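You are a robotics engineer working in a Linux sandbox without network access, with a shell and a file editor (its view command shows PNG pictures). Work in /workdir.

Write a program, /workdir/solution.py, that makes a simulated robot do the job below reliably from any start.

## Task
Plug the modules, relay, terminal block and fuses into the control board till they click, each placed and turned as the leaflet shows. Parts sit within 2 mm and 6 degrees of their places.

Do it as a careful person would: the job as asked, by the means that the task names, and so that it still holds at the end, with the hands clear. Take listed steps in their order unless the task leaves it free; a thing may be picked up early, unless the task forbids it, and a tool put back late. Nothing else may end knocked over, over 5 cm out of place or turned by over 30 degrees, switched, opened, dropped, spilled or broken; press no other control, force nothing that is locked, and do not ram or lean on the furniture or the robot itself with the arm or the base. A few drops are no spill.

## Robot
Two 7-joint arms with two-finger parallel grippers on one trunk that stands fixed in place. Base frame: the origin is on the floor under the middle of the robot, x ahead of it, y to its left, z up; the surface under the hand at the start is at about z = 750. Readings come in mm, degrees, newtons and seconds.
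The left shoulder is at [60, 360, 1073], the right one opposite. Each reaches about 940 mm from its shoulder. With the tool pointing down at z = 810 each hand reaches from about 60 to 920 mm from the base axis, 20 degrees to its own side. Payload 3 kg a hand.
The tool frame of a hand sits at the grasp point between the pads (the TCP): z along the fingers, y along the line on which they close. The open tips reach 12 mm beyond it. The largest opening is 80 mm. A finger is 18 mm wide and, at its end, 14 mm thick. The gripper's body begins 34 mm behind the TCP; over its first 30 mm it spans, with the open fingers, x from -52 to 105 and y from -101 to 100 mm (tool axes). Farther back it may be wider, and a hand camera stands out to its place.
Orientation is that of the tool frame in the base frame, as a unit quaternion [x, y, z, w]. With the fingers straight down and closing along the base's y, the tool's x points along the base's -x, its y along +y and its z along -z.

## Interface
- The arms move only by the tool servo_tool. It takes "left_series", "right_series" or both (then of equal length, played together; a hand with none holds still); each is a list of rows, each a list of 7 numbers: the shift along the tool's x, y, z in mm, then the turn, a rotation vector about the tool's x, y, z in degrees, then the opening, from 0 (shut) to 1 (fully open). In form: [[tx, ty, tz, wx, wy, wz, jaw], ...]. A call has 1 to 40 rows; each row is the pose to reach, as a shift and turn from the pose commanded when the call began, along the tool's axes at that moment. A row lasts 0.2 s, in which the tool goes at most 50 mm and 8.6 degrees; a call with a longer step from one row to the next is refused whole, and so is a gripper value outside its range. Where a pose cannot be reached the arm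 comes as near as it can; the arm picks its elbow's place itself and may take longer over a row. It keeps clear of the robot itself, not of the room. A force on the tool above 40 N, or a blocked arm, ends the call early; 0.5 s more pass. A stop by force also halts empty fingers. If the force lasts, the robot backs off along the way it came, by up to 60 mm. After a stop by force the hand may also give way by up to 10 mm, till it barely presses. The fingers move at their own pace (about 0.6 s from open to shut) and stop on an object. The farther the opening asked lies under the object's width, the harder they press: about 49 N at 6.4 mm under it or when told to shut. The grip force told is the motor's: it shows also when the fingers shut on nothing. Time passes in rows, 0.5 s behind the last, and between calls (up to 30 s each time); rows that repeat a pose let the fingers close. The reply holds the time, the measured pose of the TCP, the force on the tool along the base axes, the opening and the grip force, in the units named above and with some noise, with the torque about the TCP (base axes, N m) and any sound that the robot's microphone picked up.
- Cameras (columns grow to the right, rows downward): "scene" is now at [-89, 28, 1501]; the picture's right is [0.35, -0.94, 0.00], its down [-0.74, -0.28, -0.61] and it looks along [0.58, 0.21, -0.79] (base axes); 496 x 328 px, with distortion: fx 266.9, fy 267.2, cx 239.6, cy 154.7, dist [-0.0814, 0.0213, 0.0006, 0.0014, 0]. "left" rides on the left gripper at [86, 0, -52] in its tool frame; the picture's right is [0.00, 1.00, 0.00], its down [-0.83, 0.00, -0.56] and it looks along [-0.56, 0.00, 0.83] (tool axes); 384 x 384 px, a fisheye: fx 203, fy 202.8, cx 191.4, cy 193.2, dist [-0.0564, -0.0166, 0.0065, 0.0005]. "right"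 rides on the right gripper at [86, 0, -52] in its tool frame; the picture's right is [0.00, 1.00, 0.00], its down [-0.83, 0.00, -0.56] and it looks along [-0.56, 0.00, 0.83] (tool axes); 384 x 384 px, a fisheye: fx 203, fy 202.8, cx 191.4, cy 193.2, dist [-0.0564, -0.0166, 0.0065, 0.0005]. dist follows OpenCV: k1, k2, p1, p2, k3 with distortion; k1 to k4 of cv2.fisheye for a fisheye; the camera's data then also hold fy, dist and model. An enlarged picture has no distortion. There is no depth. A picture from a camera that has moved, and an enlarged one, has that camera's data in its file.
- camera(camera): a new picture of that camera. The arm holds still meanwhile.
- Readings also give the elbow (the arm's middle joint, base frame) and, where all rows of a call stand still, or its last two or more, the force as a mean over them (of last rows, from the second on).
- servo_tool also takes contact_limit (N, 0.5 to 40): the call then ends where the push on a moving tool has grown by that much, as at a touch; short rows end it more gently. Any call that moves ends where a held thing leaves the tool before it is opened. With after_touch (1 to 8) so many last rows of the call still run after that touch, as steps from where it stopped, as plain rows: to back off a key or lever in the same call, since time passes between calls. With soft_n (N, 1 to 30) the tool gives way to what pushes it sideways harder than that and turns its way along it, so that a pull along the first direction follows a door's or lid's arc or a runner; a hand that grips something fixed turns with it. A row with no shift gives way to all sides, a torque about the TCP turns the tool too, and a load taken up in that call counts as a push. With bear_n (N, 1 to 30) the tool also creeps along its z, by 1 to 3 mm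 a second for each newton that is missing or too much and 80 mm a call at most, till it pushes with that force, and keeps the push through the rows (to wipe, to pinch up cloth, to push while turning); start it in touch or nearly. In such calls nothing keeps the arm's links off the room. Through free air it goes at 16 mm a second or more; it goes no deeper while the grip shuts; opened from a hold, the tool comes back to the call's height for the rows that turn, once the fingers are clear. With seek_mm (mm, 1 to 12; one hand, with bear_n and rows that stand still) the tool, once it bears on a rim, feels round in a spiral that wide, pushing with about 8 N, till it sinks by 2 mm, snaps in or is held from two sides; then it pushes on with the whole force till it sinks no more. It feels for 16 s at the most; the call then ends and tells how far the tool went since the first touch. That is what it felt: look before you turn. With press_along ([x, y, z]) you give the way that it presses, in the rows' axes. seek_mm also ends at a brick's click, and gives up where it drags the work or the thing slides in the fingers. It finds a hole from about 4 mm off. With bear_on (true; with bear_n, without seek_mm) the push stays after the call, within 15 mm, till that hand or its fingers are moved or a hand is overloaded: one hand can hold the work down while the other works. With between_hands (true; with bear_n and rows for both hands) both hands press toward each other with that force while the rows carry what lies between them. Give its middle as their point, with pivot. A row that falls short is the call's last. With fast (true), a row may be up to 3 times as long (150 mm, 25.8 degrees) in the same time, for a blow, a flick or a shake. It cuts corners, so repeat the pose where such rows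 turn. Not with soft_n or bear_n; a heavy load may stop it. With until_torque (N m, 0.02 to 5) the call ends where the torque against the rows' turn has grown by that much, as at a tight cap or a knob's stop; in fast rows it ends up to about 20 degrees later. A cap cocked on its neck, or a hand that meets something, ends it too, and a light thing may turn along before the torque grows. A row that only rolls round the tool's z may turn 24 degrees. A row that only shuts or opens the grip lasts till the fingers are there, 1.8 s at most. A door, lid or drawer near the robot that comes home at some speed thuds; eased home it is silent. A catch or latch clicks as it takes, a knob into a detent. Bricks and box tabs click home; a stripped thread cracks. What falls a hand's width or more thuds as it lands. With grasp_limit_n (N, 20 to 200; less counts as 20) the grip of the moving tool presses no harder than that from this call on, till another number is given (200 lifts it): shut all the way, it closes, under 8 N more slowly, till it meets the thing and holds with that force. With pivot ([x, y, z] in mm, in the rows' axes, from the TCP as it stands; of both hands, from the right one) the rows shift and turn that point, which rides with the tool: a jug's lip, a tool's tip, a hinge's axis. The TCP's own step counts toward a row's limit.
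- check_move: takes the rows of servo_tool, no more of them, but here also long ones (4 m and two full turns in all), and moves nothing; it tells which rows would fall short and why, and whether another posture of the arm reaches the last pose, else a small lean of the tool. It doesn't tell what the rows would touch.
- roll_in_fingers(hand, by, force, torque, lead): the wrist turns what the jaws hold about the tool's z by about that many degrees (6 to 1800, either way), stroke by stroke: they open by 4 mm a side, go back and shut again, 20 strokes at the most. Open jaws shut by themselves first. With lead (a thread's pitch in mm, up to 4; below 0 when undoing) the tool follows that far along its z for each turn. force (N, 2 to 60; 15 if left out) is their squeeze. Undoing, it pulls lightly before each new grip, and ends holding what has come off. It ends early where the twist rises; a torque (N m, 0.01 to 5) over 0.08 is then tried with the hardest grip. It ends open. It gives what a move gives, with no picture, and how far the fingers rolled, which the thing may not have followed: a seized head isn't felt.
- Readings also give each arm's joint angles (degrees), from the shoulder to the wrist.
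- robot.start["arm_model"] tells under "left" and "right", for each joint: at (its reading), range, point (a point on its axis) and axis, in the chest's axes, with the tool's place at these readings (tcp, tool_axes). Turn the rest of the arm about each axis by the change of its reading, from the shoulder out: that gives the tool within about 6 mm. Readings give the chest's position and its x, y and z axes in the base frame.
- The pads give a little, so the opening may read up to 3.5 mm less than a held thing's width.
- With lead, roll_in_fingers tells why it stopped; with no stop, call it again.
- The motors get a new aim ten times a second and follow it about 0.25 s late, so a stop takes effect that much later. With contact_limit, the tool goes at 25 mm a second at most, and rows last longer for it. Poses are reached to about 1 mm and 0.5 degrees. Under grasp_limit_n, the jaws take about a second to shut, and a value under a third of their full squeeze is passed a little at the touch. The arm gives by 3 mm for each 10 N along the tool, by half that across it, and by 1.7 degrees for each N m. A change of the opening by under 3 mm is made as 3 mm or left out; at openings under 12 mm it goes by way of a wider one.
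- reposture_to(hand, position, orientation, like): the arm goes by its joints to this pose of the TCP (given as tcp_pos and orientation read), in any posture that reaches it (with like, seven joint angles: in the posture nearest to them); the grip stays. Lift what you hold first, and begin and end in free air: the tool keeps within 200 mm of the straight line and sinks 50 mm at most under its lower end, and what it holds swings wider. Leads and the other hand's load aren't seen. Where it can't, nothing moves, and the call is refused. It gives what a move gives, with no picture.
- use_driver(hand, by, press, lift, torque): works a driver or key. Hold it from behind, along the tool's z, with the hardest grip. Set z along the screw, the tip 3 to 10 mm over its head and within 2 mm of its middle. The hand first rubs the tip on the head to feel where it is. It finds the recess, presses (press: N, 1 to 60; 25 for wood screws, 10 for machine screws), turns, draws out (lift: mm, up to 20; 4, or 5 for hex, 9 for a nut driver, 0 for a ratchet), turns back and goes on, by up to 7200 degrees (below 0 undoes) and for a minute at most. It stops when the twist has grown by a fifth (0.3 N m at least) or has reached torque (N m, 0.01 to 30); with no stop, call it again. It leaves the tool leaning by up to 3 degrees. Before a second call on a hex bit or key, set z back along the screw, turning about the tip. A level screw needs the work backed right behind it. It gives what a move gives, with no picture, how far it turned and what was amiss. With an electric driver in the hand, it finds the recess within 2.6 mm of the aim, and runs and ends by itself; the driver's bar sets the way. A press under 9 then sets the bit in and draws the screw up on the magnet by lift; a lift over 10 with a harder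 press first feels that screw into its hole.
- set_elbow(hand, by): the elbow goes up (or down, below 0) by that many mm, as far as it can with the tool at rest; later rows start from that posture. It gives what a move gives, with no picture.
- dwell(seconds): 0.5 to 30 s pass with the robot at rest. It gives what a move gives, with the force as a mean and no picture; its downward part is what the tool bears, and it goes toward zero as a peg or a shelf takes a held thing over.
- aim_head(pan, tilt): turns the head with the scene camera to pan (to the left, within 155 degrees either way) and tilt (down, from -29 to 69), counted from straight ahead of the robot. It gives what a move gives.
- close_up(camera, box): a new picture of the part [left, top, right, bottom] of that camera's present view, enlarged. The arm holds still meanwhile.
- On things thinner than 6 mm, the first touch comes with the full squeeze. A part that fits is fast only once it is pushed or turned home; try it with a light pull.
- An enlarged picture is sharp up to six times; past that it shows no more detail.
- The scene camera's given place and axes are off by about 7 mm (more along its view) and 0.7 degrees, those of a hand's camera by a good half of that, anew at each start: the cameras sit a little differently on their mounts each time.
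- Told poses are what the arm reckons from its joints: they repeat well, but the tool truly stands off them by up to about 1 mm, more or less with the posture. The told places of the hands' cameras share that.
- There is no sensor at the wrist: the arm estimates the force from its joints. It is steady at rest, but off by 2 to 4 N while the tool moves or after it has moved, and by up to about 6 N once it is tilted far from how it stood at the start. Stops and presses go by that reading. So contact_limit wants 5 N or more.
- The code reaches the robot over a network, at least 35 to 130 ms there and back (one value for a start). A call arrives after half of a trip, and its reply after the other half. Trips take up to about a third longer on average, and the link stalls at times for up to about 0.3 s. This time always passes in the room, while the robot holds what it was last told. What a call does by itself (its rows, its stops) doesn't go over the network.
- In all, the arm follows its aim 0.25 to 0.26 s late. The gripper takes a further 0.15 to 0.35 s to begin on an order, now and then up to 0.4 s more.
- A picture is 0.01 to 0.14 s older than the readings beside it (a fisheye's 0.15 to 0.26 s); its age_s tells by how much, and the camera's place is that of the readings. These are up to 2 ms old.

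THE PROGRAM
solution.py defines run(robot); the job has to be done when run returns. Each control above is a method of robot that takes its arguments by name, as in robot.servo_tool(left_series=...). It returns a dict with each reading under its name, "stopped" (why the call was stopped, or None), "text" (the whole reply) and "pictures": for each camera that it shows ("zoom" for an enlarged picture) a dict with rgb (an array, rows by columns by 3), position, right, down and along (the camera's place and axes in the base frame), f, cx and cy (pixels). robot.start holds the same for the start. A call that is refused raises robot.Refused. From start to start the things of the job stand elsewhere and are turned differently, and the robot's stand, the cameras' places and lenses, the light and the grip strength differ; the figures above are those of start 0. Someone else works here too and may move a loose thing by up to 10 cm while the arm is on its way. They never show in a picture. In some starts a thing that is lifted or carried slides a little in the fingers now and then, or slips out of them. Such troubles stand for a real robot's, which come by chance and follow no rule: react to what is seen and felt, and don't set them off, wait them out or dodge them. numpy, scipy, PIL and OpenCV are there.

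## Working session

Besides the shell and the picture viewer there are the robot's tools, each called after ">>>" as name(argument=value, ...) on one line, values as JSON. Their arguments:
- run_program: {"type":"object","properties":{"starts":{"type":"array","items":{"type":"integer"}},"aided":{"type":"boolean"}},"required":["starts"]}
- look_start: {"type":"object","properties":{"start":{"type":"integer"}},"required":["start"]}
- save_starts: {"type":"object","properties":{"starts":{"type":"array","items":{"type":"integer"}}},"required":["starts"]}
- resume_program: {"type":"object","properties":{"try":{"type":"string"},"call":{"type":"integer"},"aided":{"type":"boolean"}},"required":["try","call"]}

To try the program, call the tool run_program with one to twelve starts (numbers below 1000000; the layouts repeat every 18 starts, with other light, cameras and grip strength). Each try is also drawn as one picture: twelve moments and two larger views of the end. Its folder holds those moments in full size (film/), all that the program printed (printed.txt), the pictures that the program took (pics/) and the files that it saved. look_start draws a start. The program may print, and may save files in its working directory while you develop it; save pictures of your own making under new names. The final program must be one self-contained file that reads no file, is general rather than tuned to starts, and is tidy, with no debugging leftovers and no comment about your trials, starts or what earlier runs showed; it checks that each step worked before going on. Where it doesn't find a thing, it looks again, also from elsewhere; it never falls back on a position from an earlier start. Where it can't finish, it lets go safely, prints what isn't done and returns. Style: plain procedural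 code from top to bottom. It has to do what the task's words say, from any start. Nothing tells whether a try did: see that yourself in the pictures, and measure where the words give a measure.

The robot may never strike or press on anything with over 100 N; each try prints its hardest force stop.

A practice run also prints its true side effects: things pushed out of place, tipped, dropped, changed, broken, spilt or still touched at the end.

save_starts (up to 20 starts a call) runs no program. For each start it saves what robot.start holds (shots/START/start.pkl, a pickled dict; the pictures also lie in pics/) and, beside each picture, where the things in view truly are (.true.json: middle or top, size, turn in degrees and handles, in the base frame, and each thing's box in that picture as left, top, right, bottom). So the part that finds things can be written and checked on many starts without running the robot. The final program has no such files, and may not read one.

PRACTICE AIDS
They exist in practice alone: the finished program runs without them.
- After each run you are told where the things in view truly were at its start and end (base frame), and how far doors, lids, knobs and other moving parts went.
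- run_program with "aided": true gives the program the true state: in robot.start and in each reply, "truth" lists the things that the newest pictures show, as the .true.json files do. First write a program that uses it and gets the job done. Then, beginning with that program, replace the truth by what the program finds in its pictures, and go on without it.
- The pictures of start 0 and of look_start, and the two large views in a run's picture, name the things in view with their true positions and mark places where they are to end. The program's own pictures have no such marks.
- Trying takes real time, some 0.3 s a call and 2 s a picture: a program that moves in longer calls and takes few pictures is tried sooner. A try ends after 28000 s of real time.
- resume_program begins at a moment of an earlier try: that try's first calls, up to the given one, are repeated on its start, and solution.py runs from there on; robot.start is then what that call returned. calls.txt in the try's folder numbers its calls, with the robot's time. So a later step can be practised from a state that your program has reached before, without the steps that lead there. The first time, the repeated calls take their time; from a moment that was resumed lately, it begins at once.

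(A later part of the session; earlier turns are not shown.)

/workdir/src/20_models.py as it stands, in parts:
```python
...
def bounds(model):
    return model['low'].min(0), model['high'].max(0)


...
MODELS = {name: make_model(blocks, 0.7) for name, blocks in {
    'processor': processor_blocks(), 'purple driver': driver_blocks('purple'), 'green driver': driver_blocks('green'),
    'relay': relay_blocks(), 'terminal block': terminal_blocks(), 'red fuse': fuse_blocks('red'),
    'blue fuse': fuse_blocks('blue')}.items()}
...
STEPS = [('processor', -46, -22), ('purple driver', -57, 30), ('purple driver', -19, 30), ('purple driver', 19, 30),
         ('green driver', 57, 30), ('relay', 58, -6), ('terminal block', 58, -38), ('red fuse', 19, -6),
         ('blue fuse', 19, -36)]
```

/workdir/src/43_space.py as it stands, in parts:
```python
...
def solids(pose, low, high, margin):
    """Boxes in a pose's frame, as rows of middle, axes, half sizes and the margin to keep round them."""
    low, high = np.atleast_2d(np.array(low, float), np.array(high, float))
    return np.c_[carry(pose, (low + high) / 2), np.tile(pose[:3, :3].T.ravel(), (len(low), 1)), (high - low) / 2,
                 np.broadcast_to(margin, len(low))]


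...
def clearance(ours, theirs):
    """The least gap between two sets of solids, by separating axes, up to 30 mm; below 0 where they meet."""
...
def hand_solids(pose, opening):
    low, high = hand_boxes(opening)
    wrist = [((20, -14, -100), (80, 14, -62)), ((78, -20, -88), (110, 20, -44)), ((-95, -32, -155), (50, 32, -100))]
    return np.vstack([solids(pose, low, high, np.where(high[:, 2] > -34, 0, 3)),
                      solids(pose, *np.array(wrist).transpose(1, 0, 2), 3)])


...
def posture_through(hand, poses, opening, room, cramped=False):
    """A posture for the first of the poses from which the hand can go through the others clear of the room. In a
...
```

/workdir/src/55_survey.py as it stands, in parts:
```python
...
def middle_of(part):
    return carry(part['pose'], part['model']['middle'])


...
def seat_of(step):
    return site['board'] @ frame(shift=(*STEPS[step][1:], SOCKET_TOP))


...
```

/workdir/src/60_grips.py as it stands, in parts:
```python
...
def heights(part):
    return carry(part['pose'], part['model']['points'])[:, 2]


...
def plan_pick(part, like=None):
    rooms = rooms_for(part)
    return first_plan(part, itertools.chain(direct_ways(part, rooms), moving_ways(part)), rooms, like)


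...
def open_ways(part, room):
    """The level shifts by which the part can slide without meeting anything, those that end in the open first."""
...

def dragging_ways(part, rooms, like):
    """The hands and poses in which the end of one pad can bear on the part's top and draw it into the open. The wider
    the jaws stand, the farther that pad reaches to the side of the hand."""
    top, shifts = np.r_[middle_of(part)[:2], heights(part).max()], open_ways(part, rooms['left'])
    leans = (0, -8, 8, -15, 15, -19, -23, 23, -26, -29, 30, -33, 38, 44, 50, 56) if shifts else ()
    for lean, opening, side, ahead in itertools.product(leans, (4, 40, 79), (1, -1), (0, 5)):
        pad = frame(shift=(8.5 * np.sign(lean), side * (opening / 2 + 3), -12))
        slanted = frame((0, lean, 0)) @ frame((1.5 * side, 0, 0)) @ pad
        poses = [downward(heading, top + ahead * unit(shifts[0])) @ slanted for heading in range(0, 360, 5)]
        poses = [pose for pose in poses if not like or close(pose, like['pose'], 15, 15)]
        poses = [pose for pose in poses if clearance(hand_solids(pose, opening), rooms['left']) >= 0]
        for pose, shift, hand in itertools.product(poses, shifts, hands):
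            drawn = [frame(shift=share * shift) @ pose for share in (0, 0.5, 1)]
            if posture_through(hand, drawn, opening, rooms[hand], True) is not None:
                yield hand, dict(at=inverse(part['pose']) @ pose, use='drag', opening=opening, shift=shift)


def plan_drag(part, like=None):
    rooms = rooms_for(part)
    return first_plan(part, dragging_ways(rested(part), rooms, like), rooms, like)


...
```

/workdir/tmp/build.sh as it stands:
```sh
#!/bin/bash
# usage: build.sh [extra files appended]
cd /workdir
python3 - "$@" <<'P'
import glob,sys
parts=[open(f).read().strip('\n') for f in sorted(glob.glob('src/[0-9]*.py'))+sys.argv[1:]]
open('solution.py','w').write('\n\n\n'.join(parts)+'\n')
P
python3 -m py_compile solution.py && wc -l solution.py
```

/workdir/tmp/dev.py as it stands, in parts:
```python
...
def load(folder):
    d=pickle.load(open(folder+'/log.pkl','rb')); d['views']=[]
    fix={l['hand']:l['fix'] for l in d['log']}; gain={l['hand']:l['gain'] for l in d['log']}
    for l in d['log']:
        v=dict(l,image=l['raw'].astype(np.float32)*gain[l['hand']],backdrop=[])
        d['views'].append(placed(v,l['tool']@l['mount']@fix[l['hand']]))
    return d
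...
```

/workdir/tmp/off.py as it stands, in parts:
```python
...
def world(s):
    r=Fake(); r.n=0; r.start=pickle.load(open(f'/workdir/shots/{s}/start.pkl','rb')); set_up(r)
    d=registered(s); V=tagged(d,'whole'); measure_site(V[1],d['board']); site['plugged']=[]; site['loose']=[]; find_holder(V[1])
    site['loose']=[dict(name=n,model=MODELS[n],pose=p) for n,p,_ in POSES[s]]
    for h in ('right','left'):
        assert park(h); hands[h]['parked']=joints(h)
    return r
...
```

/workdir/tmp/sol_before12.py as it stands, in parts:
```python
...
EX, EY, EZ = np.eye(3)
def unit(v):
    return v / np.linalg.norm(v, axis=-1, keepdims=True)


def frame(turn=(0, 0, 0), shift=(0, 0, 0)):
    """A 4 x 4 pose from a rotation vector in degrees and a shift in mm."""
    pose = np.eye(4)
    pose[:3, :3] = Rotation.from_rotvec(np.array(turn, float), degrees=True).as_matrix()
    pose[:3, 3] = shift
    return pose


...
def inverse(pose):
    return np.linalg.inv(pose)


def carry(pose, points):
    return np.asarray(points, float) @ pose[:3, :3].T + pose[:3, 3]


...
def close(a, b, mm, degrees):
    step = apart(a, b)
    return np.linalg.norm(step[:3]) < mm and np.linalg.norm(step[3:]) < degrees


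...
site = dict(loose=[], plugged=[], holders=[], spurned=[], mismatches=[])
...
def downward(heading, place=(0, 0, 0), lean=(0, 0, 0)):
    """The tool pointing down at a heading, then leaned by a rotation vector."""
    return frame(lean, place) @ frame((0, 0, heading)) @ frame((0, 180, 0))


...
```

```bash
cd /workdir; python3 - <<'EOF'
p='/workdir/src/60_grips.py'; s=open(p).read()
a=s.index('def dragging_ways'); b=s.index('def plan_drag')
s=s[:a]+'''def touching_poses(part, room, like):
    """The poses and openings in which a fingertip can stand on the part's top. The wider the jaws stand, the farther
    a finger reaches to the side of the hand."""
    top = np.r_[middle_of(part)[:2], heights(part).max()]
    leans = (0, -8, 8, -15, 15, -19, -23, 23, -26, -29, 30, -33, 38, 44, 50, 56)
    for lean, tilt, opening, side in itertools.product(leans, (0, 12), (4, 40, 79), (1, -1)):
        tip = frame(shift=(8.5 * np.sign(lean), side * (opening / 2 + (12 if tilt else 7)), -12))
        slanted = frame((-side * tilt, 0, 0)) @ frame((0, lean, 0)) @ tip
        for pose in (downward(heading, top) @ slanted for heading in range(0, 360, 6)):
            if (not like or close(pose, like['pose'], 45, 15)) and clearance(hand_solids(pose, opening), room) >= 0:
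                yield pose, opening


def hooked(part, pose, opening, shift):
    """The pose moved against the shift and lowered, so that the finger stands behind the part, not on its top."""
    body = solids(part['pose'], *bounds(part['model']), 2)
    for mm in range(12, 48, 3):
        behind = frame(shift=-mm * unit(shift) - 0.6 * np.ptp(heights(part)) * EZ) @ pose
        if clearance(hand_solids(behind, opening), body) >= 0:
            break
    return behind


def dragging_ways(part, rooms, like):
    """The hands and poses from which a finger can draw the part into the open: from behind it, or else by bearing on
    its top."""
    shifts = open_ways(part, rooms['left'])
    for hook in (True, False) if shifts else ():
        for (touch, opening), shift in itertools.product(touching_poses(part, rooms['left'], like), shifts):
            pose = hooked(part, touch, opening, shift) if hook else touch
            drawn = [frame(shift=share * shift) @ pose for share in (1, 0.75, 0.5, 0.25, 0)]
            for hand in hands:
                if posture_through(hand, drawn, opening, rooms[hand], True) is not None:
                    yield hand, dict(at=inverse(part['pose']) @ pose, use='drag', opening=opening, shift=shift,
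                                     hook=hook)


'''+s[b:]
open(p,'w').write(s)
EOF
tmp/build.sh && cat > tmp/k7.py <<'EOF'
exec(open('/workdir/tmp/off.py').read())
R=[r for r in pickle.load(open('/workdir/tmp/k3a.pkl','rb')) if r[4]=='D' or (r[4]=='X' and r[6]<0 and r[9]<12)][int(sys.argv[1])::int(sys.argv[2])]
def job(r):
    L,k=r[:2]; world(L); name=STEPS[k][0]
    site['plugged']=[dict(name=n,model=MODELS[n],pose=seat_of(j)) for j,(n,_,_) in enumerate(STEPS[:k])]
    p=dict(name=name,model=MODELS[name],pose=r[5]); site['loose']=[p]
    if plan_pick(p): return None
    t=time.time(); b=plan_drag(p)
    return 'L%-2d %-6s %4.0f %4.0f foot %4.0f wall %4.0f  %s %.0fs'%(L,name[:6],r[2],r[3],r[6],r[9],'%s o%d l%d t%d %s'%('HOOK' if b['hook'] else 'top',b['opening'],np.degrees(np.arcsin(b['pose'][2,0])),np.degrees(np.arcsin(b['pose'][2,1])),carry(inverse(site['mat']),site['mat'][:3,3]+b['shift'])[:2].round()) if b else 'X',time.time()-t)
with Pool(2) as p:
    for l in p.imap(job,R):
        if l: print(l,flush=True)
EOF
time OMP_NUM_THREADS=1 OPENBLAS_NUM_THREADS=1 timeout 570 python3 tmp/k7.py 0 2
```

```text
1962 solution.py
L0  termin -236  -35 foot -240 wall    2  top o79 l54 t-12 [65.  0.] 6s
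L0  termin -223  -98 foot -296 wall  -11  top o79 l38 t0 [65.  0.] 17s
L1  red fu -219  143 foot  -50 wall  -10  top o79 l-26 t0 [ 56. -33.] 6s
L2  purple -237  -41 foot -194 wall    4  top o79 l-33 t0 [ 46. -46.] 6s
L2  red fu -191  127 foot  -27 wall  -40  top o79 l-8 t0 [ 22. -39.] 6s
L3  red fu -234  -49 foot -222 wall   -1  top o79 l-32 t12 [65.  0.] 6s
L3  purple -186  119 foot  -51 wall  -41  HOOK o79 l-8 t0 [ 32. -56.] 3s
L4  blue f  -22  117 foot  -28 wall -209  top o40 l-8 t0 [-63. -17.] 8s
L4  red fu    2  119 foot  -26 wall -233  top o79 l-8 t0 [ 18. -18.] 7s
L5  purple -226   37 foot  -92 wall   -6  top o79 l-32 t12 [56. 32.] 6s
L5  red fu   46  112 foot  -12 wall -277  X 7s
L6  purple -201  110 foot   -6 wall  -30  X 6s
L6  blue f -199   68 foot  -48 wall  -33  top o79 l-14 t11 [ 56. -32.] 7s
L8  purple -214   46 foot  -59 wall  -19  top o79 l-19 t0 [45.  0.] 7s
L8  green   -36   14 foot  -91 wall -197  X 0s
L8  termin -234   20 foot  -85 wall    1  X 6s
L8  purple -218 -111 foot -216 wall  -15  top o79 l29 t0 [63. 17.] 18s
L9  red fu -192   94 foot  -18 wall  -38  top o79 l-15 t0 [ 32. -32.] 6s
L9  purple -245 -117 foot -221 wall    8  top o79 l49 t0 [65.  0.] 6s
L9  blue f -230 -101 foot -207 wall   -7  top o79 l-32 t12 [65.  0.] 7s
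L10 purple -228   55 foot -116 wall   -3  top o4 l-32 t-12 [63. 17.] 7s
L10 green  -240 -143 foot -314 wall    2  top o79 l44 t0 [63. 17.] 8s
L11 red fu -193   97 foot  -37 wall  -37  top o79 l0 t0 [ 17. -63.] 6s
L12 proces -221   77 foot  -14 wall  -10  X 6s
L12 red fu   14  115 foot  -21 wall -245  top o79 l-14 t11 [ 18. -18.] 8s
L13 blue f -213 -180 foot -255 wall  -23  HOOK o79 l29 t0 [17. 63.] 7s
L13 green    -2  111 foot  -14 wall -229  top o4 l-15 t0 [ 63. -17.] 9s
L13 purple -229   62 foot  -15 wall   -3  X 6s
L15 purple -182   89 foot  -52 wall  -51  HOOK o79 l-8 t0 [ 39. -22.] 4s
L15 red fu  -15   84 foot  -30 wall -218  HOOK o79 l-8 t0 [-24.   6.] 4s
L15 relay  -227  -21 foot -167 wall   -9  top o79 l-26 t0 [ 46. -46.] 7s
L15 purple -243   71 foot  -79 wall    9  X 6s
L16 proces -224  -90 foot -245 wall  -10  top o79 l38 t0 [65.  0.] 18s
L16 proces  -30    4 foot -151 wall -201  HOOK o4 l0 t12 [-65.   0.] 7s
L17 proces -235   85 foot  -40 wall    5  X 6s
real	3m46.182s
user	7m25.549s
sys	0m0.920s
```

```bash
cd /workdir && wc -l src/* && cat tmp/build.sh && cat src/60_grips.py
```

```text
   61 src/10_head.py
  142 src/20_models.py
  217 src/30_vision.py
  110 src/35_search.py
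  118 src/40_robot.py
   39 src/42_arm.py
  185 src/43_space.py
   48 src/45_calib.py
  101 src/50_room.py
  169 src/55_survey.py
  262 src/60_grips.py
  455 src/70_work.py
   33 src/90_run.py
 1940 total
#!/bin/bash
# usage: build.sh [extra files appended]
cd /workdir
python3 - "$@" <<'P'
import glob,sys
parts=[open(f).read().strip('\n') for f in sorted(glob.glob('src/[0-9]*.py'))+sys.argv[1:]]
open('solution.py','w').write('\n\n\n'.join(parts)+'\n')
P
python3 -m py_compile solution.py && wc -l solution.py
# For each kind of part: how far up it the giving pads reach, how far down it the taking tips reach, and the headings
# at which those may take it.
HOLDS = {'processor': (4.0, 0.7, (0, 180)), 'driver': (5.5, 7.5, (90, -90, 0, 180)),
         'relay': (6.0, 8.0, (0, 180, 90, -90)), 'block': (4.5, 6.5, (90, -90, 0, 180)), 'fuse': (4.8, 7.3, (0, 180))}
HOVER, NEAR = 70, 26
GENTLE, FIRM = 20, 200


def holds(part):
    return HOLDS[part['name'].split()[-1]]


def heights(part):
    return carry(part['pose'], part['model']['points'])[:, 2]


def rested(part):
    """The part set exactly on the mat, unless it lies on something higher."""
    height = heights(part).min() - site['mat'][2, 3]
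    return dict(part, pose=raised(part['pose'], -height)) if height < 2.5 else part


def tip_height(pose, opening):
    return carry(pose, [(x, y * (opening / 2 + 14), 12) for x in (-9, 9) for y in (-1, 1)])[:, 2].min()


def grip_at(part, pose, use, spare):
    """The tool's pose in the part's frame, moved sideways onto the middle of what lies between the pads."""
    points = carry(inverse(pose) @ part['pose'], part['model']['points'])
    ys = points[(np.abs(points[:, 0]) < 10) & (points[:, 2] < 12.3), 1]
    ys = ys if len(ys) else points[:, 1]
    return dict(at=inverse(part['pose']) @ pose @ frame(shift=(0, (ys.max() + ys.min()) / 2, 0)), use=use,
                width=np.ptp(ys), opening=max(np.ptp(ys) + 2 * spare, 13))


def off_the_floor(part, pose, opening):
    return raised(pose, max(0, heights(part).min() + 0.5 - tip_height(pose, opening)))


def top_grips(part, room):
    """The grips from which the left hand can plug the part in."""
    _, tip, headings = holds(part)
    grips = [grip_at(part, part['pose'] @ downward(heading, (0, 0, tip + 12)), 'plug', 5) for heading in headings]
    grips = [grip for grip in grips if plugging(seat_for(part), grip['at'], grip['width'], room) is not None]
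    return grips + [dict(grip, opening=grip['opening'] - 4) for grip in grips if grip['opening'] > 17]


def side_grips(part):
    """The grips on the foot of a part that lies on its side, which leave its top free for the other hand."""
    k = np.abs(part['pose'][2, :2]).argmax()
    up, half = np.eye(3)[k] * np.sign(part['pose'][2, k]), part['model']['high'][:, k].max()
    thick = half > 4
    corner = posed([-EZ, np.cross(up, EZ), -up], up * (4 - half + 2.5 * thick) + holds(part)[0] * EZ)
    for rise, lean, spare in itertools.product((0, 3.5, 7) if thick else [0], (10, 20) if thick else [0], (5, 2.5)):
        pose = part['pose'] @ frame(shift=up * rise) @ corner @ frame((0, -lean, 0)) @ frame(shift=(9, 0, -8))
        grip = grip_at(part, pose, 'give', spare)
        yield grip_at(part, off_the_floor(part, part['pose'] @ grip['at'], grip['opening']), 'give', spare)


def loose_grips(part):
    """Any grips that will do for moving the part, the surest first. Last come those in which a lone row of pins could
    get wedged in a pad's groove."""
    model, axes = part['model'], part['pose'][:3, :3]
    low, high = np.maximum(model['low'].min(0), (-99, -99, 0)), model['high'].max(0)
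    body = carry(part['pose'], low + (high - low) * (np.indices((6, 6, 6)).reshape(3, -1).T + 0.5) / 6)
    level = axes[:, np.abs(axes[2]).argmin()]
    headings = np.degrees(np.arctan2(level[1], level[0])) + np.arange(0, 360, 10)
    upturned, scored = axes[2, 2] < -0.7, []
    for heading, tilt, lean in itertools.product(headings, (0, -15, 15), (0, -13, -25, -33, 15, 30, 43)):
        turn = downward(heading, body.mean(0)) @ frame((tilt, 0, 0)) @ frame((0, lean, 0))
        askew = np.degrees(np.arccos(np.minimum(np.abs(turn[:3, 1] @ axes), 1)))
        for along, rise in itertools.product((0, -5, 5), (0, 1.5, 5, 10)) if askew.min() < 46 else []:
            pose = raised(off_the_floor(part, turn @ frame(shift=(along, 0, -3)), 30), rise)
            local = carry(inverse(pose), body)
            bite = ((np.abs(local[:, 0]) < 9) & (local[:, 2] < 12)).mean()
            if bite > 0.25:
                awkward = (askew + (0, 0, 25)).min() + abs(lean + 20 * upturned) / 4 + abs(tilt) / 2
                wedging = askew.argmin() == 2 and STUFF['gold'] in model['stuff'] and any((tilt, along, rise))
                scored.append((awkward + 99 * wedging - 40 * bite, pose))
    for _, pose in sorted(scored, key=lambda item: item[0]):
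        yield from (grip_at(part, pose, 'move', spare) for spare in (5, 2.5))


def rooms_for(part):
    """For each hand, all that it has to keep clear of with the other arm parked."""
    return {hand: np.vstack([standing(part), widened(limb(OTHER[hand], hands[OTHER[hand]]['parked']), 15)])
            for hand in hands}


def plugging(seat, at, width, room):
    """The left arm's posture over the socket from which it can plug the part in and let go, or None."""
    return posture_through('left', [raised(seat @ at, mm) for mm in (45, 20, 0)], width + 6, room)


def reaching(hand, part, grip, room):
    """The plan by which the hand can come straight into the grip, or None."""
    way = [backed(rested(part)['pose'] @ grip['at'], mm) for mm in (HOVER, 48, NEAR, 12, 0)]
    posture = posture_through(hand, way, grip['opening'], room, grip['use'] == 'drag')
    return None if posture is None else dict(grip, hand=hand, pose=part['pose'] @ grip['at'], posture=posture)


def direct_ways(part, rooms):
    """The hands and grips that lead on to the socket without putting the part down."""
    upright = part['pose'][2, 2]
    if upright > 0.85:
        yield from (('left', grip) for grip in top_grips(part, rooms['left']))
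    elif abs(upright) < 0.7:
        yield from (('right', grip) for grip in side_grips(rested(part)))


def moving_ways(part):
    for grip in loose_grips(rested(part)):
        yield from ((hand, grip) for hand in ('right', 'left'))


def first_plan(part, ways, rooms, like=None):
    """The plan for the first of the ways that has room and has not just failed, or None. With like, only ways much
    like that plan count, and they may pass a little closer to things."""
    for hand, grip in ways:
        pose = part['pose'] @ grip['at']
        if like and ((hand, grip['use']) != (like['hand'], like['use']) or not close(pose, like['pose'], 15, 15)):
            continue
        if not any(close(pose, failed, 5, 15) for failed in site['spurned']):
            plan = reaching(hand, part, grip, widened(rooms[hand], -1.2 if like else 0))
            if plan is not None:
                return plan
    return None


def plan_pick(part, like=None):
    rooms = rooms_for(part)
    return first_plan(part, itertools.chain(direct_ways(part, rooms), moving_ways(part)), rooms, like)


def plan_move(part, like=None):
    return first_plan(part, moving_ways(part), rooms_for(part), like)


def plan_taking(part, grips, giver, like=None):
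    """The left hand's plan for taking the part out of the right one, whose links are given, or None."""
    room = np.vstack([standing(), arm_solids('right', *giver), widened(hand_solids(giver[2], gap('right')), -2.5)])
    return first_plan(part, [('left', grip) for grip in grips], {'left': room}, like)


def plan_offering(part, held):
    """The right arm's posture in which it offers the part, low over the mat, or None."""
    rooms = rooms_for(part)
    grips = top_grips(part, rooms['left'])
    places = itertools.product((80, 110), (-70, -110), (120, 160, 70, 200, 20))
    for (z, y, x), swing, lean in itertools.product(places, (0, -25, 25), (45, 55)):
        pose = frame((0, 0, swing), carry(site['mat'], (x, y, z))) @ downward(90, lean=(lean, 0, 0))
        posture = posture_through('right', [pose, backed(pose, 60)], 34, rooms['right'])
        if posture is not None and plan_taking(dict(part, pose=pose @ held), grips, links_at('right', posture)):
            return posture
    return None


def elbow_room(place, room):
    """How far the nearest thing on the table is from a place on it, up to 60 mm."""
    return clearance(rod(place + 5 * EZ, place + 20 * EZ, 30)[None], room[1:]) + 30


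def free_places(part, room):
    """The places on the mat with room for the part, first those that suit both arms and are far from its edges."""
    places = floor_grid(site['mat'], np.arange(-200, 241, 20.0), np.arange(-145, 100, 15.0)).reshape(-1, 3)
    left, right = (np.linalg.norm((places - hands[hand]['shoulder'])[:, :2], axis=1) for hand in ('left', 'right'))
    cost = np.linalg.norm(places - carry(site['mat'], (130, -115, 0)), axis=1)
    cost += 2 * np.maximum(right - 720, 0) + 3 * np.maximum(370 - left, 0) * (part['pose'][2, 2] > 0.7)
    spare = np.array([elbow_room(place, room) for place in places]) - part['model']['radius']
    inward = -np.max([carry(inverse(border), places)[:, 1] for border in site['borders'][1:]], axis=0)
    cost += 4 * np.maximum(20 - spare, 0) + 3 * np.maximum(65 - inward, 0)
    return [places[k] for k in cost.argsort() if spare[k] > 6][:25]


def handy(part, rooms):
    """Whether the part could be taken straight on toward its socket, even if it lay a little otherwise."""
    variants = (dict(part, pose=nudged(part['pose'], np.array([mm, 0, 0, 0, 0, mm]))) for mm in (0, -5, 5))
    return all(first_plan(variant, itertools.islice(direct_ways(variant, rooms), 2), rooms) for variant in variants)


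def plan_setting_down(hand, part, held):
    """A new place from which the part can be picked up properly: the posture over it and the tool's pose there, or
    None. A part that stands on its head is laid down tipped, so that it settles on its side."""
    rooms = rooms_for(part)
    tips = (65, 50, 0) if part['pose'][2, 2] < -0.7 else (0,)
    turns = (0, 45, -45, 90, -90, 135, -135, 180)
    for fussy, tip, place, turn in itertools.product((True, False), tips, free_places(part, rooms[hand]), turns):
        laid = dict(part, pose=frame((0, 0, turn)) @ part['pose'] @ inverse(held) @ frame((0, tip, 0)) @ held)
        laid['pose'][:3, 3] += place - (*middle_of(laid)[:2], heights(laid).min())
        pose = laid['pose'] @ inverse(held)
        if close(laid['pose'], part['pose'], 40, 30) or (fussy and not handy(laid, rooms)):
            continue
        posture = posture_through(hand, [raised(pose, mm) for mm in (NEAR, 45, 4)], gap(hand) + 10, rooms[hand])
        if posture is not None:
            return posture, pose
    return None


def open_ways(part, room):
    """The level shifts by which the part can slide without meeting anything, those that end in the open first."""
    scored = []
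    for length, heading in itertools.product((25, 45, 65), range(0, 360, 15)):
        shift = carry(frame((0, 0, heading)), length * EX)
        poses = [frame(shift=share * shift + 3 * EZ) @ part['pose'] for share in np.linspace(0, 1, 6)]
        spare = [clearance(solids(pose, *bounds(part['model']), 0), room[1:]) for pose in poses]
        end = np.r_[(middle_of(part) + shift)[:2], site['mat'][2, 3]]
        inward = -max(carry(inverse(border), end)[1] for border in site['borders'])
        if min(spare) > min(spare[0], 0) - 1 and inward > 25:
            scored.append((min(elbow_room(end, room), 35) + min(inward, 90) / 2 + spare[-1] / 10, shift))
    return [shift for _, shift in sorted(scored, key=lambda item: -item[0])[:6]]


def touching_poses(part, room, like):
    """The poses and openings in which a fingertip can stand on the part's top. The wider the jaws stand, the farther
    a finger reaches to the side of the hand."""
    top = np.r_[middle_of(part)[:2], heights(part).max()]
    leans = (0, -8, 8, -15, 15, -19, -23, 23, -26, -29, 30, -33, 38, 44, 50, 56)
    for lean, tilt, opening, side in itertools.product(leans, (0, 12), (4, 40, 79), (1, -1)):
        tip = frame(shift=(8.5 * np.sign(lean), side * (opening / 2 + (12 if tilt else 7)), -12))
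        slanted = frame((-side * tilt, 0, 0)) @ frame((0, lean, 0)) @ tip
        for pose in (downward(heading, top) @ slanted for heading in range(0, 360, 6)):
            if (not like or close(pose, like['pose'], 45, 15)) and clearance(hand_solids(pose, opening), room) >= 0:
                yield pose, opening


def hooked(part, pose, opening, shift):
    """The pose moved against the shift and lowered, so that the finger stands behind the part, not on its top."""
    body = solids(part['pose'], *bounds(part['model']), 2)
    for mm in range(12, 48, 3):
        behind = frame(shift=-mm * unit(shift) - 0.6 * np.ptp(heights(part)) * EZ) @ pose
        if clearance(hand_solids(behind, opening), body) >= 0:
            break
    return behind


def dragging_ways(part, rooms, like):
    """The hands and poses from which a finger can draw the part into the open: from behind it, or else by bearing on
    its top."""
    shifts = open_ways(part, rooms['left'])
    for hook in (True, False) if shifts else ():
        for (touch, opening), shift in itertools.product(touching_poses(part, rooms['left'], like), shifts):
            pose = hooked(part, touch, opening, shift) if hook else touch
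            drawn = [frame(shift=share * shift) @ pose for share in (1, 0.75, 0.5, 0.25, 0)]
            for hand in hands:
                if posture_through(hand, drawn, opening, rooms[hand], True) is not None:
                    yield hand, dict(at=inverse(part['pose']) @ pose, use='drag', opening=opening, shift=shift,
                                     hook=hook)


def plan_drag(part, like=None):
    rooms = rooms_for(part)
    return first_plan(part, dragging_ways(rested(part), rooms, like), rooms, like)


def in_the_way(part):
    """Whether the part lies on the board, or where the parts plugged in would leave no way to grip it."""
    beyond = (np.abs(carry(inverse(site['board']), middle_of(part))[:2]) - (85, 55)).max()
    if beyond < 0 or beyond > 50:
        return beyond < 0
    filled = [solids(seat_of(step), *bounds(MODELS[STEPS[step][0]]), 3) for step in range(len(STEPS))]
    return not first_plan(part, moving_ways(part), {hand: np.vstack([room, *filled])
                                                    for hand, room in rooms_for(part).items()})
```

```bash
cd /workdir && cat src/70_work.py
```

```text
def say(*words):
    pass


def view_part(hand, part):
    """An enlarged view of the part, with the things round it marked as known."""
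    near = [other for other in site['loose'] + site['plugged']
            if other is not part and np.linalg.norm(middle_of(other) - middle_of(part)) < 90]
    return dressed(look(hand, middle_of(part), part['model']['radius'] + 10), fixtures() + bodies(near))


def locate(hand, part):
    """Takes a close look at the part and sets its pose by that; tells whether it is there at all. Under glare its
    colours fail, and then its edges have to show it just where it was expected."""
    model, view = part['model'], view_part(hand, part)
    found, _, mean = best_pose(model, middle_of(part), [view], [part['pose']])
    patches = [patch_of(view, *grid_round(view, middle_of(part), model['radius'] + 10, 150))]
    starts = [part['pose'], found]
    fits = [tracked(model, start, view) for start in starts + [twins(model, start)[2] for start in starts]]
    worth = [evidence(model, pose, patches)[1] + 3 * agreement(model, pose, view) for pose in fits]
    pose = fits[np.argmax(np.array(worth) + (0.05, 0, 0, 0))]
    say('locate', apart(pose, part['pose']), 'm%.1f a%.2f' % (mean, agreement(model, pose, view)), 'low %.1f tilt %.0f' % (heights(dict(part, pose=pose)).min() - site['mat'][2, 3], np.degrees(np.arccos(pose[2, 2]))))
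    there = mean > CREDIBLE or (agreement(model, pose, view) > 0.38 and close(pose, part['pose'], 5, 10))
    if there:
        part.update(pose=pose, view=view)
    return there


def reads_upright(part):
    """Whether the rating printed on a fuse runs along the part's x axis, with the solid stem of its 1 coming first."""
    xs = np.linspace(-5, 5, 51)
    top = floor_grid(part['pose'] @ frame(shift=bounds(part['model'])[1] * EZ), xs, np.linspace(-1.4, 1.4, 15))
    white = sample(part['view'], project(part['view'], top)).min(2)
    ink = (white >= (white.min() + white.max()) / 2).mean(0)
    middle = xs[ink >= 0.2 * ink.max()][[0, -1]].mean()
    first, second = (np.interp(middle + side * np.array([1.25, 1.4, 1.55]), xs, ink).sum() for side in (-1, 1))
    return first > second


def holding(plan):
    """Whether the fingers stand as far apart as the plan's grip should make them."""
    width = gap(plan['hand'])
    return max(1.5, 0 if plan['use'] == 'move' else plan['width'] - 4) < width < plan['width'] + 2


def gripped(part, plan):
    """The part's pose in the frame of the tool, whose pads have squared and centred it."""
    planned = inverse(plan['at'])
    return nudged(planned, apart(inverse(tool(plan['hand'])) @ part['pose'], planned) * (1, 0, 1, 0, 1, 0))


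def back_off(hand, mm):
    glide(hand, backed(tool(hand), mm))


def feel_to(hand, pose, creep=0):
    """Goes to the pose or to a touch, creeping over the last so many mm. It tries twice, as the felt force may jump
    in free air."""
    way = tool(hand)[:3, 3] - pose[:3, 3]
    if 0 < creep < np.linalg.norm(way) - 2:
        glide(hand, frame(shift=creep * unit(way)) @ pose, contact_limit=9)
    return any(glide(hand, pose, 1.6 if creep else 35, contact_limit=limit) for limit in (7, 8))


def clear_away(hand):
    """Parks the hand, first drawing it back if it is down among things."""
    for _ in range(3):
        if park(hand):
            return True
        glide(hand, raised(backed(tool(hand), 25), 15), contact_limit=15)
    return False


def carry_to(hand, goal):
    """Takes a held part to a posture, drawing back farther first if no way leads there; tells whether it got there."""
    if goal is None or travel(hand, goal):
        return goal is not None
    back_off(hand, 28)
    return gap(hand) > 1.5 and travel(hand, goal)


def approach(part, planner, alone=True):
    """Brings a hand close to the part, looking and planning anew on the way; gives the plan, or None."""
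    plan = planner(part)
    for _ in range(4):
        if plan is None:
            say('no plan')
            return None
        hand = plan['hand']
        say('plan', hand, plan['use'], lean_and_heading(hand, plan['pose']), round(plan.get('width', 0), 1), carry(inverse(site['mat']), middle_of(part)))
        if (alone and not clear_away(OTHER[hand])) or not travel(hand, plan['posture']):
            say('no way')
            site['spurned'] += [plan['pose']] * alone
            clear_away(hand)
            return None
        set_jaw(hand, plan['opening'])
        if not locate(hand, part):
            site['spurned'] += [plan['pose']] * alone
            return None
        plan = planner(part, plan) or planner(part)
        if plan is None or plan['hand'] != hand or not close(backed(plan['pose'], HOVER), tool(hand), 20, 18):
            continue
        hands[hand]['jaw'] = plan['opening']
        feel_to(hand, backed(plan['pose'], NEAR))
        found = locate(hand, part)
        plan = planner(part, plan) if found else None
        if plan is not None and close(backed(plan['pose'], NEAR), tool(hand), 10, 12):
            return plan
        back_off(hand, HOVER - NEAR)
        plan = planner(part) if found else None
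    return None


def close_on(part, plan):
    """Slides the open fingers round the part, down to the floor if it is low, and shuts them. Draws back and tells
    so if they do not hold it."""
    hand, pose = plan['hand'], plan['pose']
    low = plan['use'] != 'plug' and tip_height(pose, plan['opening']) < heights(part).min() + 1
    if abs(hands[hand]['jaw'] - plan['opening']) > 1.5:
        set_jaw(hand, plan['opening'])
    glide(hand, backed(pose, 20), contact_limit=12)
    feel_to(hand, backed(pose, -2.5 * low), 7 * low)
    say('down', apart(tool(hand), pose), 'low' * bool(low), live['now']['stopped'] and 'stop')
    if close(tool(hand), pose, 4, 3):
        set_jaw(hand, 0, grasp_limit_n=GENTLE)
        say('gap', gap(hand), round(plan['width'], 1))
        if holding(plan):
            return True
        set_jaw(hand, plan['opening'])
    back_off(hand, 50)
    return False


def wipe_off(hand, low):
    """Rubs the open fingers on the mat, upright at that pose, to strip off a part that hangs on a pad by its pins."""
    upright = downward(lean_and_heading(hand, low)[3], (*low[:2, 3], site['mat'][2, 3] + 12))
    if posture_through(hand, [raised(upright, 40), upright], gap(hand) + 20, widened(standing(), -1)) is None:
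        return
    glide(hand, raised(upright, 35))
    feel_to(hand, raised(upright, -3))
    strokes = [tool(hand) @ frame(shift=(0, y, 0)) for y in (0, 0, 0, 5, 10, 5, 0, -5, -10, -5, 0, 0)]
    act('servo_tool', **{hand + '_series': rows_for(hand, strokes)}, bear_n=28)
    say('wiped', apart(tool(hand), upright), live['now']['stopped'])
    back_off(hand, 50)


def set_down(hand, part, held):
    """Lays the part, turned as its pose has it, on a free place of the mat and lets go; tells whether it lies there."""
    plan = plan_setting_down(hand, part, held) if gap(hand) > 1.5 else None
    arrived = plan is not None and carry_to(hand, plan[0])
    if arrived:
        glide(hand, raised(plan[1], 14))
    if gap(hand) > 1.5:
        feel_to(hand, raised(tool(hand), site['mat'][2, 3] - 4 - heights(dict(part, pose=tool(hand) @ held)).min()), 9)
    carried, low = gap(hand) > 1.5, tool(hand)
    part = dict(part, pose=low @ held)
    site['spurned'] += [low] * (not arrived)
    say('set down' if carried else 'LOST', carry(inverse(site['mat']), tool(hand)[:3, 3]), gap(hand), plan is None and 'unplanned')
    set_jaw(hand, gap(hand) + 12)
    back_off(hand, 50)
    if carried and locate(hand, part):
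        site['loose'].append(part)
        return True
    if carried:
        wipe_off(hand, low)
    return False


def is_fuse(part):
    return part['name'].endswith('fuse')


def squared(part, offered):
    """A fuse's pose as it is offered. Seen end on, it shows neither its pitch nor its place along its length, so these
    are taken from the giver's pads, allowing for the mismatch between the arms that the other parts have shown."""
    head, along = bounds(part['model'])[1] * EZ, offered[:3, 0] * np.sign(offered[:3, 0] @ part['pose'][:3, 0])
    twist = np.degrees(np.cross(part['pose'][:3, 0], along))
    if np.linalg.norm(twist) > 7 or not site['mismatches']:
        return part['pose']
    pose = nudged(part['pose'] @ frame(shift=head), np.r_[0, 0, 0, twist])
    ray = unit(pose[:3, 3] - part['view']['pose'][:3, 3])
    miss = (carry(offered, head) + np.median(site['mismatches'], axis=0) - pose[:3, 3]) @ along
    say('squared', twist, round(miss, 1))
    return frame(shift=ray * np.clip(miss / (ray @ along), -4, 4)) @ pose @ frame(shift=-head)


def hand_over(part, held):
    """Passes the part from the right hand to the left; gives the left's plan and the part's pose in it, or None."""
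    if not carry_to('right', plan_offering(part, held)):
        say('not offered')
        return None
    offered = tool('right') @ held
    grips, part = top_grips(part, standing()), dict(part, pose=offered)

    def planner(part, like=None):
        # The two arms' reckonings differ a little, so the giver is taken to stand where the part is seen.
        giver = frame(shift=np.clip(apart(part['pose'], offered)[:3], -3, 3)) @ tool('right')
        links = (*links_at('right', joints('right'))[:2], giver)
        leaned = dict(part, pose=nudged(part['pose'], np.r_[0, 0, 0, 4 * giver[:3, 1]]))
        return plan_taking(part, grips, links, like) or plan_taking(leaned, grips, links, like)

    for _ in range(2):
        plan = approach(part, planner, alone=False) if gap('right') > 1.5 else None
        if plan is not None and close_on(part, plan):
            say('offered off', apart(part['pose'], offered))
            if is_fuse(part):
                part['pose'] = squared(part, offered)
            else:
                site['mismatches'].append(apart(part['pose'], offered)[:3])
            held = gripped(part, plan)
            set_jaw('right', gap('right') + 12)
            back_off('right', 60)
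            clear_away('right')
            if is_fuse(part) and not reads_upright(part):
                turned = held @ frame((0, 0, 180))
                say('turned')
                held = held if plugging(seat_for(part), inverse(turned), plan['width'], standing()) is None else turned
            return plan, held
    clear_away('left')
    return None


def in_hand(part, held):
    """Where the left hand's camera shows the part to be between the pads, in which it may have slid, or None."""
    model = part['model']
    view = look('left', carry(tool('left') @ held, model['middle']), model['radius'] + 8)
    axes = np.kron(np.eye(2), view['tool'][:3, :3])
    doubt = axes @ np.diag([0.15, 0.5, 2, 3, 0.3, 1.5] if is_fuse(part) else [0.4, 0.5, 2, 2, 4, 1.5]) ** 2 @ axes.T
    slides = [(0, 0), (0, 3), (0, -3)] + [(4, 0), (-4, 0)] * (not is_fuse(part))
    fits = [tracked(model, view['tool'] @ frame(shift=(x, 0, z)) @ held, view, doubt) for x, z in slides]
    agreed = np.array([agreement(model, pose, view) for pose in fits])
    best = np.argmax(agreed + 0.04 * (np.arange(len(fits)) == 0))
    say('held', apart(inverse(view['tool']) @ fits[best], held), 'a%.2f' % agreed[best], best)
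    return inverse(view['tool']) @ fits[best] if agreed[best] > 0.25 else None


def pin_length(part):
    return -bounds(part['model'])[0][2]


def entered(part, pose, seat, slack=0):
    """Whether the part in that pose has its pins in the right holes. A fuse fits both ways round, and has no wrong
    holes beside the right ones."""
    fuse = is_fuse(part)
    off = apart(pose @ frame((0, 0, 180 * (fuse and pose[:3, 0] @ seat[:3, 0] < 0))), seat)
    return (np.linalg.norm(off[:2]) < (3 if fuse else 1.6) + slack and off[2] < pin_length(part) + 0.7 + slack
            and np.linalg.norm(off[3:]) < 7 + slack)


def seat_seen(part, pose, seat):
    """Where the left hand's camera shows the part's seat to be, past the part in that pose."""
    socket = inverse(site['board']) @ seat_for(part)
    view = dressed(look('left', seat[:3, 3], 45), bodies(site['plugged']) + [(part['model'], pose)])
    board, agreed = fit_fixture(BOARD, seat @ inverse(socket), [view], 3)
    say('board', apart(board @ socket, seat), round(agreed, 2))
    return board @ socket if agreed > 0.6 else seat


def shift_shut(shift):
    """Shifts the pose that the shut left hand aims at along the tool's axes; tells why it was stopped, if it was."""
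    return act('servo_tool', left_series=[[*map(float, share * shift), 0, 0, 0, 0] for share in (0.5, 1, 1)])['stopped']


def push_down(aim, free, stroke):
    """Pushes down with the left hand, harder step by step, and ends with a firm stroke of so many mm unless the part
    has clicked home by then. The arm bends aside under the load, so each step steers it back over the aim; it leaves
    off if the tool strays all the same. free is the force that is read in free air."""
    start, gone, strays = tool('left'), np.zeros(3), []
    for _ in range(12):
        strays.append((tool('left')[:3, 3] - aim - 0.13 * (force('left') - free))[:2])
        if np.linalg.norm(strays[-1]) > max(2.5, np.linalg.norm(strays[0]) + 1):
            say('STRAYED')
            break
        bend = np.clip((strays[-1] - strays[0] - gone[:2]) / max(-gone[2], 3), -0.4, 0.4)
        last = np.linalg.norm(force('left')) > 30
        shift = np.r_[-bend, -1] * (stroke if last else 2.6) - np.r_[strays[-1], 0]
        gone += shift
        stopped = shift_shut(shift @ start[:3, :3])
        say('press', force('left') - free, tool('left')[:3, 3] - aim, live['clicked'], stopped and 'stop')
        if stopped:
            return
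        if last or (live['clicked'] and np.linalg.norm(force('left')) > 23):
            break
    shift_shut((tool('left')[:3, 3] - start[:3, 3] - gone) @ start[:3, :3])


def ease_in(part, goal):
    """Feels the held part's pins lightly into the mouths of their holes, and pushes it straight on toward the tool's
    goal pose if it has found the right ones."""
    free, deep = force('left'), pin_length(part) - 1
    feel_to('left', raised(goal, 2), 9)
    say('felt', apart(tool('left'), goal))
    sank = apart(tool('left'), goal)[2] < deep
    if not sank:
        reply = act('servo_tool', left_series=[[0.0] * 7] * 3, bear_n=9, seek_mm=2)
        sank = 'sank' in (reply['stopped'] or '') or apart(tool('left'), goal)[2] < deep
        say('sought', apart(tool('left'), goal), sank, live['now'].get('the left tool went since the first touch'))
    off = carry(inverse(goal), tool('left')[:3, 3])
    if sank and np.linalg.norm(off[:2]) < (3 if is_fuse(part) else 2.2):
        push_down(carry(goal, off * EX), free, 9)


def insert(part, held, plan):
    """Brings the held part over its socket, aims by eye and plugs it in. Gives the seat as seen from there once the
    part has clicked or stands too deep to fall over, or None."""
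    seat, pins = seat_for(part), pin_length(part)
    if not carry_to('left', plugging(seat, inverse(held), plan['width'], widened(standing(), -1.2))):
        say('no way to socket')
        return None
    for offset in (0, 0, 1.2, -1.2):
        glide('left', raised(seat, pins + 12) @ inverse(held))
        set_jaw('left', 0, grasp_limit_n=FIRM)
        held = in_hand(part, held) if holding(plan) else None
        if held is None or plugging(seat, inverse(held), plan['width'], widened(standing(), -2)) is None:
            say('badly held')
            break
        seat = seat_seen(part, tool('left') @ held, seat)
        goal = seat @ inverse(held) @ frame(shift=offset * EX)
        for height in (5, 1.5):
            glide('left', raised(goal, pins + height))
        live['clicked'] = False
        ease_in(part, goal)
        say('seek', apart(tool('left') @ held, seat), live['clicked'])
        pushed = None if live['clicked'] or not holding(plan) else in_hand(part, held)
        held = held if pushed is None else pushed
        deep = pushed is not None and apart(tool('left') @ held, seat)[2] < pins - 2.7
        if live['clicked'] or (deep and entered(part, tool('left') @ held, seat)):
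            return seat
        glide('left', raised(tool('left'), 12))
    set_jaw('left', 0, grasp_limit_n=GENTLE)
    glide('left', raised(tool('left'), 30))
    return None


def press_home(part, seat, stroke, home):
    """Presses on the top of a part that stands in its socket with the shut fingertips, and less hard if it has
    clicked home before and lies low. Tells whether it has clicked, now or before."""
    over, model = tool('left'), part['model']
    top = model['high'][np.abs(model['low'] + model['high'])[:, 0] < 20, 2].max()
    set_jaw('left', 0)
    live['clicked'], free = False, force('left')
    feel_to('left', posed(over[:3, :3].T, carry(seat, (2, 0, top + 11))), 9)
    low = carry(inverse(seat) @ tool('left'), 12 * EZ)[2] < top + 0.8
    say('touch', round(carry(inverse(seat) @ tool('left'), 12 * EZ)[2] - top, 1))
    push_down(tool('left')[:3, 3], free, 0 if low and home else stroke)
    glide('left', over)
    return live['clicked'] or home


def make_fast(part, seat, home):
    """Looks whether the part under the left hand stands in its socket, presses it down unless it has clicked and is
    seen to be right home, and notes it as plugged in; tells whether it is. A part that lies low and stays silent
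    under repeated firm presses was home already."""
    for presses, stroke in enumerate((9, 12, 12, None)):
        if not locate('left', part) or not entered(part, part['pose'], seat, 2.5 * home):
            break
        height = apart(part['pose'], seat)[2]
        if (home and height < (3 if presses else 1.2)) or (presses > 1 and height < 2):
            site['plugged'].append(dict(part, pose=seat_for(part)))
            site['loose'] = [other for other in site['loose'] if other is not part]
            return True
        home = stroke is not None and press_home(part, seat, stroke, home)
    say('NOT SEATED')
    return False


def plug_in(part, held, plan):
    """Plugs the held part in, lets go, and sees to it that it sits; tells whether the hand is rid of it."""
    seat = insert(part, held, plan)
    if seat is None:
        return False
    set_jaw('left', gap('left') + 8)
    glide('left', raised(tool('left'), 35))
    site['loose'].append(dict(part, pose=seat))
    make_fast(site['loose'][-1], seat, live['clicked'])
    glide('left', raised(tool('left'), 25))
    return True


def lift(plan):
    """Lifts what the fingers have shut on. Lets go of it and tells so if it is fixed."""
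    hand, start = plan['hand'], tool(plan['hand'])
    glide(hand, backed(start, 14), contact_limit=30)
    fixed = close(tool(hand), start, 6, 8) and gap(hand) > 1.5
    if fixed:
        say('FIXED')
        set_jaw(hand, gap(hand) + 6)
    glide(hand, backed(start, 50 if fixed else NEAR))
    return not fixed


def advance(part, planner):
    """Takes the part one stage on: into its socket if it is gripped for that, else to a better place. Tells whether
    its place is known afterwards."""
    plan = approach(part, planner)
    if plan is None:
        return False
    if plan['use'] == 'plug' and entered(part, part['pose'], seat_for(part), 3):
        if make_fast(part, seat_seen(part, part['pose'], seat_for(part)), False):
            back_off('left', 35)
            return True
    held = gripped(part, plan) if close_on(part, plan) else None
    if held is None or not lift(plan):
        site['spurned'].append(plan['pose'])
        return False
    site.update(loose=[other for other in site['loose'] if other is not part], spurned=[])
    taken = hand_over(part, held) if plan['use'] == 'give' and holding(plan) else None
    if taken:
        plan, held = taken
    if plan['use'] == 'plug':
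        part = dict(part, pose=seat_for(part))
    return (plan['use'] == 'plug' and holding(plan) and plug_in(part, held, plan)) or set_down(plan['hand'], part, held)


def drag(part):
    """Draws a part that cannot be gripped where it lies into the open, under a fingertip. It has to be looked for
    again afterwards, so this tells that its place is not known."""
    plan = approach(part, plan_drag)
    if plan is not None:
        hand = plan['hand']
        glide(hand, raised(plan['pose'], 7), contact_limit=12)
        press = float(np.clip(force(hand)[2] + 5, 2, 12))
        feel_to(hand, raised(plan['pose'], -5), 12)
        say('drag', apart(tool(hand), plan['pose']), plan['shift'], press, force(hand))
        drawn = [frame(shift=share * plan['shift']) @ tool(hand) for share in np.linspace(0, 1, 12)]
        act('servo_tool', **{hand + '_series': rows_for(hand, drawn)}, bear_n=press, contact_limit=18,
            press_along=(-tool(hand)[2, :3]).tolist())
        say('dragged', apart(tool(hand), plan['pose']), live['now']['stopped'], force(hand))
        glide(hand, raised(tool(hand), 7))
        back_off(hand, 60)
    site['spurned'] = []
    return False


def move_on(part):
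    """Brings a part out of a tight place, by gripping or else by dragging; tells whether its place is known then."""
    return advance(part, plan_move) if plan_move(part) else drag(part)


def work_on(name):
    """Does the next thing toward plugging in a part of that name; tells whether all places are still known."""
    parts = [part for part in site['loose'] if part['name'] == name]
    parts.sort(key=lambda part: (not entered(part, part['pose'], seat_for(part), 3),
                                 np.linalg.norm(middle_of(part) - hands['right']['shoulder'])))
    if not parts:
        say('not seen')
        return False
    for part in parts:
        if plan_pick(part):
            return advance(part, plan_pick)
    for other in site['loose']:
        if other is not parts[0] and np.linalg.norm(middle_of(other) - middle_of(parts[0])) < 50 and plan_move(other):
            say('neighbour', other['name'])
            return advance(other, plan_move)
    return drag(parts[0])
```

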